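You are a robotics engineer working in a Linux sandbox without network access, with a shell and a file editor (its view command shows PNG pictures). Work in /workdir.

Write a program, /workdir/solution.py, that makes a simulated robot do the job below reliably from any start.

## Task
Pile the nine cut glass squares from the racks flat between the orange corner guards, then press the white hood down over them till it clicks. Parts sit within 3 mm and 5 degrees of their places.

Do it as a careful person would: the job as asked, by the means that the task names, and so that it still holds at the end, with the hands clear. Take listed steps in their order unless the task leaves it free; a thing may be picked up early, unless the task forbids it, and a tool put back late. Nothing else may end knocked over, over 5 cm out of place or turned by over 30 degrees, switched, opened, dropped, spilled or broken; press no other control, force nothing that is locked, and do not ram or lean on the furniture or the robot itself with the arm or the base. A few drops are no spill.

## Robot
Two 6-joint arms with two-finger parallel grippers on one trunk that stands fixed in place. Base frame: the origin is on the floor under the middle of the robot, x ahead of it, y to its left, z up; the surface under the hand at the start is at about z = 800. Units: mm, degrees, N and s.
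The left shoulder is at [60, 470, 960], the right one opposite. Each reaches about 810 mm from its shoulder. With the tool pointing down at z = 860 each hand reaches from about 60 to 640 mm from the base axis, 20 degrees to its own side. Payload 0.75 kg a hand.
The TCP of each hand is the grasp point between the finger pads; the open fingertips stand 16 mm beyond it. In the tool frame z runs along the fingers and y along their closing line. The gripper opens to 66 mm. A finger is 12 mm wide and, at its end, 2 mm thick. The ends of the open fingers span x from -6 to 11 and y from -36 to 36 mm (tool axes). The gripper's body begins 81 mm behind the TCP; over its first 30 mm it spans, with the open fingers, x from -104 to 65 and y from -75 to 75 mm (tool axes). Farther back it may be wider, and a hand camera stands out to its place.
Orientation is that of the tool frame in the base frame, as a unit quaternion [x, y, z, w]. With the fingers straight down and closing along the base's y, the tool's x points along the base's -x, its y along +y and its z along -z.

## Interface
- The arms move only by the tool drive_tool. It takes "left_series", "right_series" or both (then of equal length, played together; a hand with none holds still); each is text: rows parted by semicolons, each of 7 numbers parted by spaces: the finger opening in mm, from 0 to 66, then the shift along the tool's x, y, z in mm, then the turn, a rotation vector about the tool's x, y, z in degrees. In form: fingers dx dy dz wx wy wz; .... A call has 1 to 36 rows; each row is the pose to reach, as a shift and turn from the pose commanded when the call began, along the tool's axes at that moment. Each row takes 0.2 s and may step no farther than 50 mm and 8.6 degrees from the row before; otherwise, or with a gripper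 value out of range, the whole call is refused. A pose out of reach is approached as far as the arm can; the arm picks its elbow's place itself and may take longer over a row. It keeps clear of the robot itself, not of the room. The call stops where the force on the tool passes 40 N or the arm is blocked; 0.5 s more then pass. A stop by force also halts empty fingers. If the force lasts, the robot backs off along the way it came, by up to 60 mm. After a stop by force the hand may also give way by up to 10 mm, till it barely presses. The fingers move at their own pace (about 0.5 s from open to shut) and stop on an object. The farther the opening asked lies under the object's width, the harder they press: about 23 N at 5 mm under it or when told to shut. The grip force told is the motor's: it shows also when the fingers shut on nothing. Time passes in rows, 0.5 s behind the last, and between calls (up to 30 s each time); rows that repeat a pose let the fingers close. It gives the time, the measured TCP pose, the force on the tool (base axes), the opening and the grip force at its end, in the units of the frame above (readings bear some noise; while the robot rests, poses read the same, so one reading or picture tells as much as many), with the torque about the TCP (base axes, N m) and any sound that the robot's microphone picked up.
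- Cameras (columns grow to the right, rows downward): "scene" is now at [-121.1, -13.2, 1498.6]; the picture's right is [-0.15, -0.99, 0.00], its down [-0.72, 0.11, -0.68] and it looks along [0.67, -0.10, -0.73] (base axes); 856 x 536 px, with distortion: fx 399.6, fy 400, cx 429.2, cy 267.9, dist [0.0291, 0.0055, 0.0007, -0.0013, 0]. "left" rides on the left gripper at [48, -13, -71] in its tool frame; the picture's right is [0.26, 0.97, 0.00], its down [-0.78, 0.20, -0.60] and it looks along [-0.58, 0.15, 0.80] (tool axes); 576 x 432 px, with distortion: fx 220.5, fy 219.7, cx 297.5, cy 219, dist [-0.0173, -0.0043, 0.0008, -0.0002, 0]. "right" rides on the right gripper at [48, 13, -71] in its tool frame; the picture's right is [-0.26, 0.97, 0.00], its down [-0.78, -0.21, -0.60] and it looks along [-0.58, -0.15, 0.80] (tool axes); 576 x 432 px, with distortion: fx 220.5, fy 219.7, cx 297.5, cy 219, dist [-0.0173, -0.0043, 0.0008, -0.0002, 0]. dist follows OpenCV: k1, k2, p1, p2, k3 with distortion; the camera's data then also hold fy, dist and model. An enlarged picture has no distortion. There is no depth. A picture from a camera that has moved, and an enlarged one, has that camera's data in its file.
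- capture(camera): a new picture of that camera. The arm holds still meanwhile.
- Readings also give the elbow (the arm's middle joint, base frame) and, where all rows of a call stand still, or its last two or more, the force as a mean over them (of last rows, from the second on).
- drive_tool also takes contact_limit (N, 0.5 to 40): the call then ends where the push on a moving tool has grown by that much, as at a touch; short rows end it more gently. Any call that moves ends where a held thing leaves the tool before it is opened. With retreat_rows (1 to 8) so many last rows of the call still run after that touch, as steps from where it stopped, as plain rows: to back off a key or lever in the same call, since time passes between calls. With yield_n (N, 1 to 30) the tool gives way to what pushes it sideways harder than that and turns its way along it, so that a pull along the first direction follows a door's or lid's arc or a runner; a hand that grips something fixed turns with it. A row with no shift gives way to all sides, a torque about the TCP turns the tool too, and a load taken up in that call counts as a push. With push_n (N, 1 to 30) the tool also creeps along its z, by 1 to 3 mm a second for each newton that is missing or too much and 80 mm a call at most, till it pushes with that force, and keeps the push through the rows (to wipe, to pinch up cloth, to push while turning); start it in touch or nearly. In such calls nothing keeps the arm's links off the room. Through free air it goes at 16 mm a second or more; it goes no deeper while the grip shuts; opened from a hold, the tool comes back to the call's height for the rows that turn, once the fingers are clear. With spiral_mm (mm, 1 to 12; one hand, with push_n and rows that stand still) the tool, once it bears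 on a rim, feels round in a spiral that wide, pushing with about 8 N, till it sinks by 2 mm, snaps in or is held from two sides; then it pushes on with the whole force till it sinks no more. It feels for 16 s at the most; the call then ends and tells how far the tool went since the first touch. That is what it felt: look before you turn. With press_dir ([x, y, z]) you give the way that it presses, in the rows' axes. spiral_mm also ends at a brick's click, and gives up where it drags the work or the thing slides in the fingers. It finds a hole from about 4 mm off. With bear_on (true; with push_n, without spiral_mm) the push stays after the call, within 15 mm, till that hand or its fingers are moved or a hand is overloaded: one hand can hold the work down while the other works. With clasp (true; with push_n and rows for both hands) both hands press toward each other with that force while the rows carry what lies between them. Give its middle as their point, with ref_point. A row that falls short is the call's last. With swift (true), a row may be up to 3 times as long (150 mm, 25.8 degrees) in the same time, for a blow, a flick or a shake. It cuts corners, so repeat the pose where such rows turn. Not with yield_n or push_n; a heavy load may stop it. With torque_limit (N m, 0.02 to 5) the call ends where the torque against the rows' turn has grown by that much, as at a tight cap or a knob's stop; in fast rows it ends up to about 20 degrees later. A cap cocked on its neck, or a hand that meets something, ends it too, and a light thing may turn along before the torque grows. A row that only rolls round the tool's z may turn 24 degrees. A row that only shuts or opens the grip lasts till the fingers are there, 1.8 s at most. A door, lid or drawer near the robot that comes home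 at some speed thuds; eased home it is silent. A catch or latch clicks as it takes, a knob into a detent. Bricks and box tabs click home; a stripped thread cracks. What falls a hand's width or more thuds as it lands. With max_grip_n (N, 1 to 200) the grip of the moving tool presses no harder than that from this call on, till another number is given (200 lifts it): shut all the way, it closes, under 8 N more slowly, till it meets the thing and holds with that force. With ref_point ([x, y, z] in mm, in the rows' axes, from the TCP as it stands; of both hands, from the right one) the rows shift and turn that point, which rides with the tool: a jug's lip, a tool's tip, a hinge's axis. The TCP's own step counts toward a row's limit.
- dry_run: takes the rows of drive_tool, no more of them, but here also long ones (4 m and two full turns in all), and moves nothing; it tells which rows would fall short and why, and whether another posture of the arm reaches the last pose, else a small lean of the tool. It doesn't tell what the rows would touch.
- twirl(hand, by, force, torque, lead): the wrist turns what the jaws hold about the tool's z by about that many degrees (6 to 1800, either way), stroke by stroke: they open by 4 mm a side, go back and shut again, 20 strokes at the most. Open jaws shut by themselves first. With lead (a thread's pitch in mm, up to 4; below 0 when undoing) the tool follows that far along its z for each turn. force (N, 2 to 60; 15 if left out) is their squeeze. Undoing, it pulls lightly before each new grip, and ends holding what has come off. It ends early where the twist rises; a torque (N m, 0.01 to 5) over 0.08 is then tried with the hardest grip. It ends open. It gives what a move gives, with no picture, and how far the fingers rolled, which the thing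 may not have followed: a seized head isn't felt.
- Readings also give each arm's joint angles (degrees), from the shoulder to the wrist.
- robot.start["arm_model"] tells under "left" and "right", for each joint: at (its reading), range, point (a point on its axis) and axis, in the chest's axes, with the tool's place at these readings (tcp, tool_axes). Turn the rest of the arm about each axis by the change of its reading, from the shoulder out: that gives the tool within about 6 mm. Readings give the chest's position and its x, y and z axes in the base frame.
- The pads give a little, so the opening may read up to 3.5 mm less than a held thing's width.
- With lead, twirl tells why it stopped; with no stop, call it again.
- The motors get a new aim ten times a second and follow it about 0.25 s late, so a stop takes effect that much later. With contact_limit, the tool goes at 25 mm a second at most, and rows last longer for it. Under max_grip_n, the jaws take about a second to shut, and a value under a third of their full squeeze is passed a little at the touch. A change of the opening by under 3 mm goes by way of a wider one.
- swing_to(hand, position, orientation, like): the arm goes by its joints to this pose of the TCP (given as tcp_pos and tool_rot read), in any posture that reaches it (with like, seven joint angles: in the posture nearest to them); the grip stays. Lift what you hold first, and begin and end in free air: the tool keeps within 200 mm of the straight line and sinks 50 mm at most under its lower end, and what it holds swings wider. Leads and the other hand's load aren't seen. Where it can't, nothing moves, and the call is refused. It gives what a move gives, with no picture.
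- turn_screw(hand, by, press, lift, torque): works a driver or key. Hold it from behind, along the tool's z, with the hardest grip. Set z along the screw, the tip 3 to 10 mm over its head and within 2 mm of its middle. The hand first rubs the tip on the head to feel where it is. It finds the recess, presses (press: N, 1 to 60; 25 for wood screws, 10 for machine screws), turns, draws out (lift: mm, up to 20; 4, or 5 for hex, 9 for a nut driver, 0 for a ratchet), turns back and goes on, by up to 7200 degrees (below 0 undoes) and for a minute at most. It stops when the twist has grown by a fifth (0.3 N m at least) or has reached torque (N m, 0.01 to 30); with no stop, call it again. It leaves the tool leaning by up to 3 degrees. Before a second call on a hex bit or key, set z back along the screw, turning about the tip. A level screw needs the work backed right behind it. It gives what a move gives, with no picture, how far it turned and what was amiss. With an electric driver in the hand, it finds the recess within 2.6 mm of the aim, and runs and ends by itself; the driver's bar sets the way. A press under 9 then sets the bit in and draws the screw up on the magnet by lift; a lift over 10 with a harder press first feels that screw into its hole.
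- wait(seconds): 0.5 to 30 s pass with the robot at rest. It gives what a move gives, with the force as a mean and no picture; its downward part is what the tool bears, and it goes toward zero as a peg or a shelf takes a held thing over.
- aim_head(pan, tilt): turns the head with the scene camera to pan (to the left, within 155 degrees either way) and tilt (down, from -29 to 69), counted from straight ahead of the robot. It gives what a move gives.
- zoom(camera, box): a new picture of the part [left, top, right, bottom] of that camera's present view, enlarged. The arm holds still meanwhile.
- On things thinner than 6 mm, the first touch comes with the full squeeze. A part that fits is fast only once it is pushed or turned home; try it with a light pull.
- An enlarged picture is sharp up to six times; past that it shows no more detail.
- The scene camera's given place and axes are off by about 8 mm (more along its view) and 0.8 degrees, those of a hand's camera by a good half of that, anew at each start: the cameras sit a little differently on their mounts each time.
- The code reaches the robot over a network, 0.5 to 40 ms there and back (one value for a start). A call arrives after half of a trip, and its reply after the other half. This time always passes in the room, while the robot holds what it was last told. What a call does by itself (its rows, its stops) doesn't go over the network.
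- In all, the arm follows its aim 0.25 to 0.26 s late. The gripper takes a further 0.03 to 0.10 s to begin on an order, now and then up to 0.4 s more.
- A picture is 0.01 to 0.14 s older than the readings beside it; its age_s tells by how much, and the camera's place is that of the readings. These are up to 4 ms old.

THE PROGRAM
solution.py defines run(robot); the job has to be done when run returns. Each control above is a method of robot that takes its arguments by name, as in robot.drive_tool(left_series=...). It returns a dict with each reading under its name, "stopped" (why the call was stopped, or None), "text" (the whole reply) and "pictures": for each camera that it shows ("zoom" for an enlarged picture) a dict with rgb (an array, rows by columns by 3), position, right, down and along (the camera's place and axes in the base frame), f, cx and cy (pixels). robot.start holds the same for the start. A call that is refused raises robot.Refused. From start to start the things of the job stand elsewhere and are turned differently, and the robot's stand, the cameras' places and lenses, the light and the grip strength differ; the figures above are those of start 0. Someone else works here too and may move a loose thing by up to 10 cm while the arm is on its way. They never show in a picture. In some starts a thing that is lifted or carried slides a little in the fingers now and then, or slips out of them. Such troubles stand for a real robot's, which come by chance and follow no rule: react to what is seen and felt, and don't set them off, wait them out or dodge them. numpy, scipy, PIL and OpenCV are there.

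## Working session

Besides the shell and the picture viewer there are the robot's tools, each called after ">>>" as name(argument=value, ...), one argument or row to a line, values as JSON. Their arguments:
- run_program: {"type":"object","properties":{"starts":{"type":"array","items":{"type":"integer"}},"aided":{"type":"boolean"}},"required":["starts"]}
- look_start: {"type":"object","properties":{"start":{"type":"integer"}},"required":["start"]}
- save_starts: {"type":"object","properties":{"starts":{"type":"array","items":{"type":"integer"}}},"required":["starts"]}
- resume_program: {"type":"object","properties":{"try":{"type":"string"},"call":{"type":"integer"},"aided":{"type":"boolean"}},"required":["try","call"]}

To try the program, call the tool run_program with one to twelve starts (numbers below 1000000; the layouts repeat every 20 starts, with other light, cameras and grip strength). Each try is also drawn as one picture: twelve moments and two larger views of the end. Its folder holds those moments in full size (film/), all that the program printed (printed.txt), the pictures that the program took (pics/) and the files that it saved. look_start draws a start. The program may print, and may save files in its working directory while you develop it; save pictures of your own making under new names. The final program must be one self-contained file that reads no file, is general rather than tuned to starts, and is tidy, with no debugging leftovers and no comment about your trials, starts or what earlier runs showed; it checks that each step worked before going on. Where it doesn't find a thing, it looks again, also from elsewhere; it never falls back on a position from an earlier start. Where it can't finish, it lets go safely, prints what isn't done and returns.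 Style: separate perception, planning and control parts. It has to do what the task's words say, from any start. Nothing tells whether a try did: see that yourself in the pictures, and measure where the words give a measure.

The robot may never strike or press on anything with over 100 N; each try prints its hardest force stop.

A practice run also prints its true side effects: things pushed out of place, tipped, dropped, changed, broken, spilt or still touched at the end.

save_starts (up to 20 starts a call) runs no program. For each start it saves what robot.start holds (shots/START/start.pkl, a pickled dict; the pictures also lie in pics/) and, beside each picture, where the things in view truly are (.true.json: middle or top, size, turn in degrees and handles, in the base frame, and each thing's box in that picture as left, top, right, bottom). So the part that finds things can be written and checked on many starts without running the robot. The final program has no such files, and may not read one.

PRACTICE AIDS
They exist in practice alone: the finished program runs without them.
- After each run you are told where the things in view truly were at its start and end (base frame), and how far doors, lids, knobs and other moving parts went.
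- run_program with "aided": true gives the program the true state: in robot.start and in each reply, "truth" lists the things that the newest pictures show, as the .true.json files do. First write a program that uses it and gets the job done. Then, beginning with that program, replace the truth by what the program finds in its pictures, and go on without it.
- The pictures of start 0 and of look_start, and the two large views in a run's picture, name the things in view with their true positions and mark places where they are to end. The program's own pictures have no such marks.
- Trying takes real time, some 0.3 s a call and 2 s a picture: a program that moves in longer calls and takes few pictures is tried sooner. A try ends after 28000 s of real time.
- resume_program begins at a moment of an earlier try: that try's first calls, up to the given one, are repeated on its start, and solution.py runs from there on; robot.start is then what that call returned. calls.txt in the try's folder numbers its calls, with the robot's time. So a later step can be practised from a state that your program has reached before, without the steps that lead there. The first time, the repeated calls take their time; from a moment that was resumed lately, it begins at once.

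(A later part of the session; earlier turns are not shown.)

```bash
cd /workdir && cat src/c_planning.py
```

```text
# =============================================================================
# Planning
# =============================================================================

def gripper_points(opening):
    solids = [solid for side in (-1, 1) for solid in finger_bodies(side, opening)]
    return np.vstack([solid.along_edges(25) for solid in solids + [box(*spans) for spans in GRIPPER_BODY]])


def carrying(solid, held, opening):
    """Points on the gripper and on what it holds, in the tool's frame."""
    return np.vstack([gripper_points(opening), apply(held, solid.along_edges(25))])


class Room:
    """Where the things are believed to stand, and how far the job has got."""

    def __init__(self, belief):
        self.belief = belief
        self.racked = {rack: list(slots) for rack, slots in RACKS.items()}
        self.piled = 0
        self.hood_is = "aside"      # then "carried", then "on"
        self.failed = []            # plans that went wrong

    board = property(lambda self: self.belief.place("board"))
    base = property(lambda self: self.belief.place("base"))
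    hood = property(lambda self: self.base @ shift(z=PLINTH_TOP) if self.hood_is == "on" else self.belief.place("hood"))

    slots = property(lambda self: [slot for rack in self.racked.values() for slot in rack])

    def restock(self, filled):
        self.racked = {rack: [slot for slot in slots if slot in (*self.slots, filled)] for rack, slots in RACKS.items()}

    def dislike(self, plan):
        return 12 * self.failed.count(plan)

    def obstacles(self):
        """Boxes by name, each as a pose and its spans."""
        found = {"table": (np.eye(4), both(2000), both(2000), (0, BOARD_Z)),
                 "stock": (self.board, (172, 400), (150, 400), (0, 172)),
                 "leaflet": (self.board @ shift(178) @ turn("y", 22), (0, 200), (-320, 220), (0, 290)),
                 "plinth": (self.base, both(PLINTH_HALF), both(PLINTH_HALF), (0, pile_top(self.piled)))}
        for angle in (0, 90, 180, 270):
            found["guard", angle] = (self.base @ turn("z", angle), (GUARD_END, GUARD_OUTER),
                                     (GUARD_END, GUARD_OUTER), (0, GUARD_TOP))
        if self.hood_is != "carried":
            found["hood"] = (self.hood, both(HOOD_HALF), both(HOOD_HALF), (0, HOOD_TOP))
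            found["knob"] = (self.hood, both(KNOB_RADIUS), both(KNOB_RADIUS), (0, KNOB_TOP))
        for rack, slots in RACKS.items():
            (first, y), (last, _) = slots[0], slots[-1]
            found["rack", rack] = (self.board, (first - 25, last + 25), (y - 60, y + 60), (0, RACK_TOP))
        for slot in self.slots:
            found["pane", slot] = (self.board @ shift(*slot), both(PANE_THICK / 2), both(PANE_SIDE / 2), (0, PANE_TOP))
        return found

    def clearance(self, kinematics, joints, points, skip=()):
        """The least gap of the arm, and of these points on its tool, to the things not skipped."""
        forearm, tool = kinematics.links(joints)
        place = lambda poses, local: local @ np.swapaxes(poses[..., :3, :3], -1, -2) + poses[..., None, :3, 3]
        balls = [place(tool, np.outer((-135, -170), UP)), place(forearm, np.outer(-np.arange(0, 301, 50), UP))]
        centres = np.concatenate([place(tool, points), *balls], axis=-2)
        radii = np.r_[np.zeros(len(points)), np.full(centres.shape[-2] - len(points), 45.0)]
        least = np.inf
        for name, (placed, *spans) in self.obstacles().items():
            if name in skip or name[0] in skip:
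                continue
            low, high = np.transpose(spans)
            beyond = np.abs(apply(inverse(placed), centres) - (low + high) / 2) - (high - low) / 2
            gaps = np.linalg.norm(np.maximum(beyond, 0), axis=-1) + np.minimum(beyond.max(axis=-1), 0)
            least = np.minimum(least, (gaps - radii).min(axis=-1))
        return least


def plan_route(room, kinematics, start, goal, points, margin=25.0):
    """Postures from one to another through free air: directly, or by way of a third. None if there is no way."""
    needed = min(margin, room.clearance(kinematics, np.array([start, goal]), points).min() - 2)
    random = np.random.default_rng(0)
    share = np.linspace(0, 1, 25)[:, None]
    for spread in np.r_[0, np.linspace(3, 40, 200)]:
        bulge = spread * random.normal(size=6) * (0.5, 1, 1, 1, 1, 0.5)
        route = start + share * (goal - start) + 4 * share * (1 - share) * bulge
        if (kinematics.slack(route).min() >= min(3, kinematics.slack(route[[0, -1]]).min())
                and room.clearance(kinematics, route, points).min() >= needed):
            return route
    return None


def pane_leaning(tilt, height, gap=0.0):
    """A pane in the base's frame that leans back from the guards at +x, its lowest edge at this height."""
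    ahead = GUARD_INNER - PANE_THICK * np.sin(np.radians(tilt)) - gap
    return shift(ahead, 0, height) @ turn("y", tilt) @ FLAT @ shift(0, PANE_THICK / 2, -PANE_SIDE)


def grip_depth(held):
    """How far the fingertips reach down a pane that has this pose in the tool's frame."""
    return apply(inverse(held), [(x, 0, FINGER_TIP) for x in FINGER_WEDGE[0][1]])[:, 2].max()


class Pick(namedtuple("Pick", "slot flip lean drift")):
    """A pinch on a pane's upper edge. The tool leans in the pane's plane, and drifts to the robot as it lifts."""

    OPENING, DEPTH = 24.0, 20.0

    @property
    def held(self):
        """The pane in the tool's frame."""
        leaning = turn("y", -self.lean)
        return leaning @ shift(z=grip_depth(leaning) - self.DEPTH)

    def way(self, board):
        """The pane's poses from its slot to above the rack."""
        return np.array([board @ shift(-self.drift * share, 0, height) @ pane_in_slot(self.slot) @ turn("z", self.flip)
                         for share, height in ((0, 0), (0, 40), (0.5, 95), (1, 150))])

    def tool(self, board, back=0.0):
        return self.way(board)[0] @ inverse(self.held) @ shift(z=-back)

    def key_poses(self, board):
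        return np.array([self.tool(board, 110), self.tool(board, 50), *self.way(board) @ inverse(self.held)])


class Lay(namedtuple("Lay", "side flip tilt")):
    """A pane is stood against the two far guards, let go, and eased down on the lower finger.

    The poses are the tool's, for a base at this pose and a pane that lies at held in the tool's frame.
    """

    ABOVE, ENTRY = 140.0, GUARD_TOP + 8      # heights of the pane's lowest edge on the way in
    GAP = 7.0                                # it keeps off the far guards as it goes down, or it would wedge
    SLIDE = 5.0                              # its upper edge slides this far down the finger as the jaws open

    def release_depth(self, floor):
        """The grip's depth that leaves the pane's edge below the guards' tops when the fingertip is on the floor."""
        return min(self.SLIDE + (GUARD_TOP - 6 - floor) / np.sin(np.radians(self.tilt)), Pick.DEPTH)

    def around(self, base, held, pane):
        return base @ turn("z", self.side) @ pane @ turn("z", self.flip) @ inverse(held)

    def holding(self, base, held, height, gap):
        return self.around(base, held, pane_leaning(self.tilt, height, gap))

    def viewing(self, base, held, camera):
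        """A pose from which the camera at this place on the tool sees all four guards beside the pane."""
        below = -1 if self.flip == 0 else 1
        spot = (-10, 80 * below, 190) if below * camera[1] > 0 else (12, 108 * below, 190)
        tool = self.holding(base, held, 0, 0)
        tool = shift(*(apply(base, (0, 0, 70)) - apply(tool, spot))) @ tool
        lowest = apply(inverse(base) @ tool @ held, (0, 0, PANE_SIDE))[2]
        return shift(z=shortfall(lowest, self.ABOVE + 10)) @ tool

    def reaching(self, base, held, places):
        """With the jaws wide open: the lower fingertip at these places, each given ahead of the middle and up."""
        to_pane = turn("y", self.tilt) @ FLAT @ shift(0, WIDE_OPEN / 2, -grip_depth(held))
        return np.array([self.around(base, held, shift(x, 0, z) @ to_pane) for x, z in places])

    def lowering(self, base, held, floor):
        """Down along the arc of the pane's near edge, till the fingertip is on the floor.

        On a high pile the finger also pushes the pane up to the far guards, or it would land on the near ones.
        """
        tilt = np.radians(self.tilt)
        to_tip = max(grip_depth(held) - self.SLIDE, 4) * np.array([np.cos(tilt), -np.sin(tilt)])
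        opened = tilt - np.arcsin((WIDE_OPEN - PANE_THICK) / 2 / PANE_SIDE)
        angles = np.linspace(opened, np.arcsin(-to_tip[1] / PANE_SIDE), 12)
        gaps = np.linspace(2, np.interp(GUARD_TOP - floor, (13, 33), (-2, 2)), len(angles))
        edges = [apply(pane_leaning(angle, floor, gap), (0, -PANE_THICK / 2, 0))[::2]
                 for angle, gap in zip(np.degrees(angles), gaps)]
        return self.reaching(base, held, edges + to_tip)

    def leaving(self, base, held, floor):
        """Out from under the pane, and up. By a high pile the finger dips too, so that no pane can ride out on it."""
        out, low = (-82, GUARD_TOP - 23) if floor > GUARD_TOP - 20 else (-64, floor)
        return self.reaching(base, held, [(-GUARD_INNER - 1, floor), (-64, low), (out, low), (out, low + 90)])

    def reseating(self, base, held, floor):
        """Under the edge of a pane that lies on the near guards, forward with it, and down."""
        under, ahead = GUARD_TOP - 5, -52 + 5 / np.tan(np.radians(self.tilt))
        return self.reaching(base, held, [(-82, under + 60), (-82, under), (ahead, under), (ahead, floor)])

    def key_poses(self, base, held, floor, camera):
        way_in = (self.ABOVE, self.GAP), (self.ENTRY, self.GAP), (floor, 0)
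        shut = [self.holding(base, held, height, gap) for height, gap in way_in]
        return np.array([self.viewing(base, held, camera), *shut, *self.lowering(base, held, floor)[[5, -1]],
                         *self.leaving(base, held, floor)[2:]])


def shortfall(value, wanted):
    return max(wanted - value, 0.0)


def rate_picks(room, kinematics, slot):
    """The feasible pinches on a pane, each with its cost and its last posture."""
    fingers = gripper_points(Pick.OPENING)
    for flip, lean, drift in itertools.product((0, 180), (0, -15, 15, -30, 30, -45, 45), (0, 70)):
        pick = Pick(slot, flip, lean, drift)
        joints = kinematics.solve(pick.key_poses(room.board))
        slack = kinematics.slack(joints).min()
        if slack < 2 or np.abs(np.diff(joints, axis=0)).max() > 60:
            continue
        skip, laden = [("pane", slot)], carrying(pane_body(), pick.held, PANE_THICK)
        clearance = min(room.clearance(kinematics, joints[:3], fingers, skip).min(),
                        room.clearance(kinematics, joints[3:], laden, skip).min())
        if clearance > 6:
            cost = 2 * shortfall(slack, 16) + abs(lean) / 3 + drift / 35 + shortfall(clearance, 10)
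            yield cost + room.dislike(pick), pick, joints[-1]


def rate_lays(room, kinematics, held, camera):
    """The feasible ways to lay a pane that is held so, each with its cost and its first posture."""
    shut, wide = carrying(pane_body(), held, PANE_THICK), gripper_points(WIDE_OPEN)
    for side, flip, tilt in itertools.product((0, 90, 180, 270), (0, 180), (26, 32, 38, 45, 52, 60, 66, 72)):
        lay = Lay(side, flip, tilt)
        joints = kinematics.solve(lay.key_poses(room.base, held, pile_top(room.piled), camera))
        slack = kinematics.slack(joints).min()
        if slack < 2 or np.abs(np.diff(joints, axis=0)).max() > 60:
            continue
        clearance = min(room.clearance(kinematics, joints[:4], shut, ("plinth", "guard")).min(),
                        room.clearance(kinematics, joints[3:], wide, ("plinth",)).min())
        if clearance > 6:
            cost = 2 * shortfall(slack, 16) + abs(tilt - 60) / 3 + 1.5 * shortfall(clearance, 18)
            yield cost + room.dislike(lay), lay, joints[0]


def plan_lay(room, kinematics, camera, held, joints):
    """The best way to lay a pane that is held so, from this posture; None if there is none."""
    plans = [(cost + np.abs(above - joints).max() / 40, lay)
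             for cost, lay, above in rate_lays(room, kinematics, held, camera)]
    return min(plans)[1] if plans else None


def plan_pane(room, kinematics, camera, slot):
    """The best pick and lay of one pane by one arm, with their cost; None if there is none."""
    lays, plans = {}, []
    for cost, pick, lifted in rate_picks(room, kinematics, slot):
        if pick.lean not in lays:
            lays[pick.lean] = list(rate_lays(room, kinematics, pick.held, camera))
        plans += [(cost + more + np.abs(above - lifted).max() / 40, pick, lay) for more, lay, above in lays[pick.lean]]
    return min(plans, default=None)


def plan_return(room, kinematics, held, joints):
    """The best way into a free slot for a pane that is held so, from this posture; None if there is none."""
    points, plans = carrying(pane_body(), held, PANE_THICK), []
    for slot, flip, drift in itertools.product(set(ALL_SLOTS) - set(room.slots), (0, 180), (0, 70)):
        pick = Pick(slot, flip, 0, drift)
        way = kinematics.solve(pick.way(room.board) @ inverse(held))
        slack = kinematics.slack(way).min()
        if slack < 2 or np.abs(np.diff(way, axis=0)).max() > 60:
            continue
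        if room.clearance(kinematics, way, points, ["rack"]).min() > 6:
            plans.append((2 * shortfall(slack, 16) + drift / 35 + np.abs(way[-1] - joints).max() / 40, pick))
    return min(plans)[1] if plans else None


class Cover(namedtuple("Cover", "yaw tilt side")):
    """A grip on the hood's knob, and the turn with which the hood goes on the base."""

    ABOVE, ENTRY = GUARD_TOP + 30, GUARD_TOP + 8      # heights of the rim on the way in

    @staticmethod
    def ways_aside(base):
        """Shifts to try in turn, till the hood is not held up on the guards."""
        return [(0, 0, 0), *itertools.product(both(2.5), both(2.5), [0])] @ base[:3, :3].T

    @property
    def held(self):
        """The hood in the tool's frame; the fingertips keep just above its top."""
        tips = FINGER_TIP * np.cos(np.radians(self.tilt)) + 8 * abs(np.sin(np.radians(self.tilt)))
        return shift(FINGER_MIDDLE) @ turn("y", 180 - self.tilt) @ turn("z", -self.yaw) @ shift(z=-HOOD_TOP - 3 - tips)

    def tool(self, hood, up=0.0, back=0.0):
        return hood @ shift(z=up) @ inverse(self.held) @ shift(z=-back)

    def holding(self, base, held, height):
        return base @ turn("z", self.side) @ shift(z=height) @ inverse(held)

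    def viewing(self, placed):
        """A pose from which the camera sees all of the hood or the base, clear of the fingers."""
        return self.tool(placed, 20, 70)

    def taking(self, hood):
        return np.array([self.viewing(hood), self.tool(hood, 15, 25), self.tool(hood), self.tool(hood, self.ABOVE)])

    def setting(self, base):
        hood = base @ turn("z", self.side)
        return np.array([self.viewing(hood @ shift(z=20)), self.tool(hood, self.ABOVE), self.tool(hood, PLINTH_TOP),
                         self.tool(hood, PLINTH_TOP - 30)])


def plan_hood(room, kinematics):
    """The best way for one arm to put the hood on, with its cost; None if there is none."""
    tilts = (0, -15, 15, -30, 30, -40, 40, -50, 50, -60, 60)
    covers = [Cover(*choice) for choice in itertools.product(range(0, 360, 15), tilts, (0, 90, 180, 270))]
    hood, base = room.hood, room.base
    joints = kinematics.solve([np.vstack([cover.taking(hood), cover.setting(base)]) for cover in covers])
    slack = kinematics.slack(joints).min(axis=1)
    turns = np.abs(np.diff(joints, axis=1)).max(axis=(1, 2))
    plans, gripper = [], gripper_points(WIDE_OPEN)
    for k in np.flatnonzero((slack > 2) & (turns < 120)):
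        cost = 2 * shortfall(slack[k], 16) + abs(covers[k].tilt) / 2 + turns[k] / 40 + room.dislike(covers[k])
        if not plans or cost < min(plans)[0]:
            clearance = min(room.clearance(kinematics, joints[k, :-1], gripper, ("hood", "knob")).min(),
                            room.clearance(kinematics, joints[k, 2], gripper[gripper[:, 2] < -60]))
            if clearance > 6:
                plans.append((cost + shortfall(clearance, 18), covers[k]))
    return min(plans, default=None)
```

```bash
cd /workdir && sed -n 1,300p src/b_perception.py
```

```text
# =============================================================================
# Perception
# =============================================================================

# How the inside of an edge differs from its outside.
ORANGE, GREEN, PALE, ANY = range(4)

Part = namedtuple("Part", "solid cue creases keep", defaults=(False, None))
Model = namedtuple("Model", "parts opaque pivot may_lean", defaults=((), None, False))
Edges = namedtuple("Edges", "point along outward cue part")


class Fit(namedtuple("Fit", "pose step doubt found sought")):
    """A model's pose in the camera's frame; found and sought count the edge points of each part."""

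    @property
    def support(self):
        return self.found.sum() / max(self.sought.sum(), 1)

    @property
    def clear(self):
        """Whether the picture shows the thing beyond doubt."""
        return self.found.sum() >= 0.54 * self.sought.sum() + 10

    @property
    def contrary(self):
        """Whether the thing's place is in view and the thing is not there."""
        return self.support < 0.35 and self.sought.sum() >= 20


def tones(rgb):
    """Layers of redness, lightness and orange; the last makes up for glare, which bleaches orange."""
    red, green, blue = cv2.split(cv2.GaussianBlur(rgb, (0, 0), 0.6))
    ramp = lambda value, low, high: np.clip((value - low) / (high - low), 0, 1)
    glare = ramp(red, 230, 250) * ramp(green, 130, 230) * ramp(red - blue, 30, 70)
    return np.dstack([(red - green) / (red + green + 16),
                      0.4 * np.log(cv2.GaussianBlur(rgb.min(axis=2), (0, 0), 0.6) + 25),
                      1.5 * (red - green) / (np.maximum(red - blue, 0) + 200) + 0.3 * glare])


class Picture:
    """A camera's picture with its lens, and a mask of what is in the way."""

    def __init__(self, shot):
        self.rgb = np.asarray(shot["rgb"], np.float32)
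        self.size = np.array(self.rgb.shape[1::-1])
        self.focal = np.array([shot["f"], shot.get("fy", shot["f"])], float)
        self.centre = np.array([shot["cx"], shot["cy"]], float)
        self.dist = np.array(shot.get("dist", np.zeros(5)), float)
        axes = np.column_stack([shot["right"], shot["down"], shot["along"]])
        self.pose = pose(Rotation.from_matrix(axes).as_matrix(), shot["position"])
        self.clear = np.ones(self.rgb.shape[:2], np.uint8)
        self.tone = tones(self.rgb)
        self._slopes = {}

    def project(self, points):
        """Pixels of points given in the camera's frame."""
        depth = np.maximum(points[..., 2], 5.0)
        x, y = points[..., 0] / depth, points[..., 1] / depth
        if self.dist.any():
            k1, k2, p1, p2, k3 = self.dist
            r2 = np.minimum(x * x + y * y, 4.0)
            radial = 1 + r2 * (k1 + r2 * (k2 + r2 * k3))
            x, y = (x * radial + 2 * p1 * x * y + p2 * (r2 + 2 * x * x),
                    y * radial + p1 * (r2 + 2 * y * y) + 2 * p2 * x * y)
        return np.stack([x, y], axis=-1) * self.focal + self.centre

    def cover(self, solids, placed, margin=3):
        """Mask out these bodies; placed is their pose in the camera's frame."""
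        for solid in solids:
            ends = apply(placed, solid.corners[solid.edges[:, :2]])
            points = np.linspace(ends[:, 0], ends[:, 1], 8).reshape(-1, 3)
            points = points[points[:, 2] > 6]
            if len(points) > 2:
                outline = cv2.convexHull(np.clip(self.project(points), -2e4, 2e4).astype(np.int32))
                cv2.fillConvexPoly(self.clear, outline, 0)
                cv2.polylines(self.clear, [outline], True, 0, 2 * margin)
        self._slopes.clear()

    def lookup(self, layer, pixels):
        """A layer's values at these pixels, and zero outside the picture."""
        x, y = np.rint(pixels[..., 0]).astype(int), np.rint(pixels[..., 1]).astype(int)
        inside = (x > 1) & (x < self.size[0] - 2) & (y > 1) & (y < self.size[1] - 2)
        values = layer[np.where(inside, y, 0), np.where(inside, x, 0)]
        return values * (inside if values.ndim == inside.ndim else inside[..., None])

    def slopes(self, blur):
        """The steps in each tone along x and y, at this blur."""
        if blur not in self._slopes:
            tone = cv2.GaussianBlur(self.tone, (0, 0), blur)
            steps = np.dstack([np.gradient(tone, axis=1), np.gradient(tone, axis=0)])
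            self._slopes[blur] = steps * (2.5 * blur * self.clear[..., None]).astype(np.float32)
        return self._slopes[blur]


def edge_strength(steps, cue):
    """How well outward steps in the tones agree with each edge's cue."""
    red, light, orange = np.moveaxis(steps, -1, 0)
    return np.select([cue == ORANGE, cue == GREEN, cue == PALE], [-orange, red, -light], np.hypot(red, light))


def model_edges(model, picture, placed, spacing):
    """Points on the model's edges that show when it has this pose in the camera's frame."""
    eye = inverse(placed)[:3, 3]
    pixel = lambda points: np.linalg.norm(points - eye, axis=-1) / picture.focal[0]
    found = []
    for index, part in enumerate(model.parts):
        ends = part.solid.seen_edges(eye, part.creases)
        seen = picture.project(apply(placed, ends))
        length = np.minimum(np.linalg.norm(seen[:, 1] - seen[:, 0], axis=1), 900)
        count = np.where(length > 3.5, np.maximum((length - 3) // spacing, 1), 0).astype(int)
        which = np.repeat(np.arange(len(ends)), count)
        share = (np.arange(count.sum()) - np.repeat(np.cumsum(count) - count, count) + 1) / (count[which] + 1)
        a, b = ends[which, 0], ends[which, 1]
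        weight = share * pixel(a) / (share * pixel(a) + (1 - share) * pixel(b))
        point = a + (b - a) * weight[:, None]
        outward = unit(np.cross(b - a, point - eye))
        outward *= np.sign(np.sum(outward * (point - part.solid.corners.mean(axis=0)), axis=1))[:, None]
        keep = np.ones(len(point), bool) if part.keep is None else part.keep(point)
        found.append([v[keep] for v in (point, unit(b - a), outward, np.full(len(point), part.cue),
                                        np.full(len(point), index))])
    edges = Edges(*map(np.concatenate, zip(*found)))
    beside = edges.point + edges.outward * (2.0 * pixel(edges.point))[:, None]
    keep = np.ones(len(beside), bool)
    for part in model.parts:
        if part.cue in (ORANGE, GREEN):
            keep &= ~((edges.cue == part.cue) & part.solid.meets(eye, beside, 9.0))
    for solid in model.opaque:
        keep &= ~solid.meets(eye, edges.point, 0.999)
    return Edges(*(values[keep] for values in edges))


def edge_pixels(edges, picture, placed):
    """Where the edges lie in the picture, and their outward normals there."""
    at, ahead, out = (picture.project(apply(placed, edges.point + 0.1 * way))
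                      for way in (0, edges.along, edges.outward))
    normal = unit(ahead - at)[:, ::-1] * (1, -1)
    return at, normal * np.sign(np.sum(normal * (out - at), axis=1))[:, None]


def measure_edges(picture, at, normal, cue, reach):
    """For each edge point, the way along its normal to the likeliest edge, and that edge's strength."""
    way = np.arange(-reach - 1.5, reach + 1.6, 0.5)
    profile = 0
    for aside in (-1, 0, 1):
        grid = (at + aside * normal[:, ::-1] * (1, -1))[:, None] + normal[:, None] * way[:, None]
        profile = profile + cv2.remap(picture.tone, grid.astype(np.float32), None, cv2.INTER_LINEAR,
                                      borderMode=cv2.BORDER_REPLICATE) / 3
    strength = edge_strength(profile[:, 4:] - profile[:, :-4], cue[:, None])
    before, middle, after, way = strength[:, :-2], strength[:, 1:-1], strength[:, 2:], way[3:-3]
    peaks = np.where((middle >= before) & (middle > after), np.maximum(middle, 0), 0)
    best = np.argmax(np.sqrt(peaks) / (1 + (way / reach) ** 2), axis=1)
    before, middle, after, peak = (v[np.arange(len(at)), best] for v in (before, middle, after, peaks))
    nudge = np.clip(0.5 * (before - after) / np.minimum(before - 2 * middle + after, -1e-6), -0.5, 0.5)
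    return way[best] + 0.5 * nudge, peak


class Search:
    """Finds a model in a picture, near the pose in the camera's frame at which it is expected.

    The model is moved by a step of six numbers about its middle; doubt is the covariance of that step.
    """

    FAINT, PIXEL_NOISE, MODEL_ERROR = 0.025, 2.0, 0.7

    def __init__(self, picture, model, expected, doubt):
        self.picture, self.model = picture, model
        self.outer, self.inner = expected @ middle_of(model), inverse(middle_of(model))
        self.doubt, self.prior = doubt, np.linalg.inv(doubt)

    def placed(self, step):
        return self.outer @ from_step(step) @ self.inner

    def surprise(self, steps):
        return np.sum(steps @ self.prior * steps, axis=-1)

    def sample(self):
        """A few of the model's edge points, and their normals in the picture."""
        edges = model_edges(self.model, self.picture, self.placed(np.zeros(6)), 4)
        at, normal = edge_pixels(edges, self.picture, self.placed(np.zeros(6)))
        near = np.flatnonzero(np.all((at > -60) & (at < self.picture.size + 60), axis=1))
        chosen = near[np.linspace(0, len(near) - 1, min(len(near), 140)).astype(int)]
        return Edges(*(values[chosen] for values in edges)), normal[chosen]

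    def rate(self, steps, edges, normal, blur):
        """The mean edge strength under the model for many steps, in blocks that need little memory."""
        blocks = np.array_split(steps, len(steps) // 400 + 1)
        return np.concatenate([self.rate_block(block, edges, normal, blur) for block in blocks])

    def rate_block(self, steps, edges, normal, blur):
        turns = Rotation.from_rotvec(steps[:, 3:], degrees=True).as_matrix()
        points = apply(self.inner, edges.point) @ turns.transpose(0, 2, 1) + steps[:, None, :3]
        slopes = self.picture.lookup(self.picture.slopes(blur), self.picture.project(apply(self.outer, points)))
        outward = slopes[..., :3] * normal[:, :1] + slopes[..., 3:] * normal[:, 1:]
        strength = np.maximum(edge_strength(outward, edges.cue), 0)
        return np.mean(strength / (strength + 0.12), axis=1) * (1 - 0.003 * self.surprise(steps))

    def candidates(self, count):
        """Likely steps, by a random search from coarse to fine."""
        edges, normal = self.sample()
        if len(normal) < 8:
            return []
        random = np.random.default_rng(0)
        draw = lambda *shape: random.normal(size=(*shape, 6)) @ np.linalg.cholesky(self.doubt).T
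        steps = 1.3 * draw(1500 * count)
        steps = steps[np.argsort(-self.rate(steps, edges, normal, 4.0))[:4 * count]]
        for blur, scale in ((4.0, 0.4), (2.5, 0.25), (2.5, 0.15), (1.5, 0.08)):
            trials = steps[:, None] + scale * draw(len(steps), 80)
            trials[:, 0] = steps
            rating = self.rate(trials.reshape(-1, 6), edges, normal, blur).reshape(len(steps), -1)
            steps = trials[np.arange(len(steps)), rating.argmax(axis=1)]
        return steps[np.argsort(-rating.max(axis=1))[:count]]

    def refine(self, step, reaches=(8, 6, 4, 3, 3)):
        """Robust least squares on the edges near the model's."""
        picture, parts = self.picture, len(self.model.parts)
        for reach in reaches:
            edges = model_edges(self.model, picture, self.placed(step), 4)
            at, normal = edge_pixels(edges, picture, self.placed(step))
            shown = picture.lookup(picture.clear, at) > 0
            if shown.sum() < 8:
                return Fit(self.placed(step), step, self.doubt, np.zeros(parts, int), np.zeros(parts, int))
            edges, at, normal = Edges(*(values[shown] for values in edges)), at[shown], normal[shown]
            offset, strength = measure_edges(picture, at, normal, edges.cue, reach)
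            moves = np.column_stack([
                np.sum((picture.project(apply(self.placed(step + 0.01 * axis), edges.point)) - at) * normal, axis=1)
                for axis in np.eye(6)]) / 0.01
            trust = np.where(strength > self.FAINT, strength / (strength + 0.06), 0) / self.PIXEL_NOISE ** 2
            change = np.zeros(6)
            depth = apply(self.placed(step), edges.point)[:, 2].mean()
            near = np.clip(self.MODEL_ERROR * picture.focal[0] / depth, 1.2, 2.0)
            for scale in np.linspace(reach, max(reach / 4, near), 6):
                weight = trust / (1 + ((offset - moves @ change) / scale) ** 2) ** 2
                normal_matrix = moves.T @ (moves * weight[:, None]) + self.prior
                change = np.linalg.solve(normal_matrix, moves.T @ (weight * offset) - self.prior @ step)
            step = step + change
        agree = (trust > 0) & (np.abs(offset - moves @ change) < near)
        return Fit(self.placed(step), step, np.linalg.inv(normal_matrix),
                   np.bincount(edges.part[agree], minlength=parts), np.bincount(edges.part, minlength=parts))

    def best(self, tries):
        fits = [self.refine(step) for step in [np.zeros(6), *(self.candidates(tries) if tries else [])]]
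        return max(fits, key=lambda fit: fit.found.sum() * fit.support - self.surprise(fit.step))


def middle_of(model):
    """The point about which a model is turned: its pivot if it has one."""
    middles = [part.solid.corners.mean(axis=0) for part in model.parts]
    return shift(*(np.mean(middles, axis=0) if model.pivot is None else model.pivot))


def tries_for(doubt):
    """The wider the doubt about a place, the more guesses are followed up."""
    return int(np.clip(np.sqrt(np.trace(doubt[:3, :3])) / 3, 1, 8))


def spread(*deviations):
    """The covariance of independent errors."""
    return np.diag(np.square(np.hstack(deviations), dtype=float))


def adrift(far, angle, may_lean=False):
    """The doubt about a thing that may have shifted and turned on the board, and perhaps leans over its edge."""
    return spread(far, far, [3.0 if may_lean else 0.01] * 3, angle)


# ---- Models of the things ----------------------------------------------------

def guard_legs():
    section = [(GUARD_INNER, GUARD_FOOT), (GUARD_OUTER, GUARD_FOOT), (GUARD_OUTER, GUARD_TOP),
               (GUARD_OUTER - 0.8, GUARD_TOP), (GUARD_INNER, GUARD_TOP - 6.5)]
    return [Solid(apply(turn("z", angle), [(x, side * y, z) for x, z in section for y in (GUARD_END, x)]))
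            for angle in (0, 90, 180, 270) for side in (1, -1)]


def pile_top(count):
    return PAD_TOP + PANE_THICK * count


def base_model(count):
    """The guards, with so many panes between them."""
    pile = box(both(GUARD_INNER - 0.7), both(GUARD_INNER - 0.7), (0, pile_top(count)))
    return Model([Part(leg, ORANGE) for leg in guard_legs()], [pile])


def pile_model(count, eye):
    """The top of so many panes in the base's frame: its far edges, and the near ones above the dark edge faces."""
    half = PANE_SIDE / 2
    face = lambda sunk: box(both(half), both(half), pile_top(count) - sunk + np.array(both(0.01)))
    facing = lambda p: np.sum(np.trunc(p / (half - 0.01))[:, :2] * unit(eye - p)[:, :2], axis=1)
    return Model([Part(face(ARRIS / 2), GREEN, False, lambda p: facing(p) < -0.1),
                  Part(face(2 * ARRIS), PALE, False, lambda p: facing(p) > 0.3)], guard_legs())


def finger_wedge(side, opening):
    return Solid([(x, side * (opening / 2 + y), z) for z, xs, ys in FINGER_WEDGE for x in xs for y in ys])


def finger_bodies(side, opening):
    """One whole finger with its slide, as convex pieces in the tool's frame."""
```

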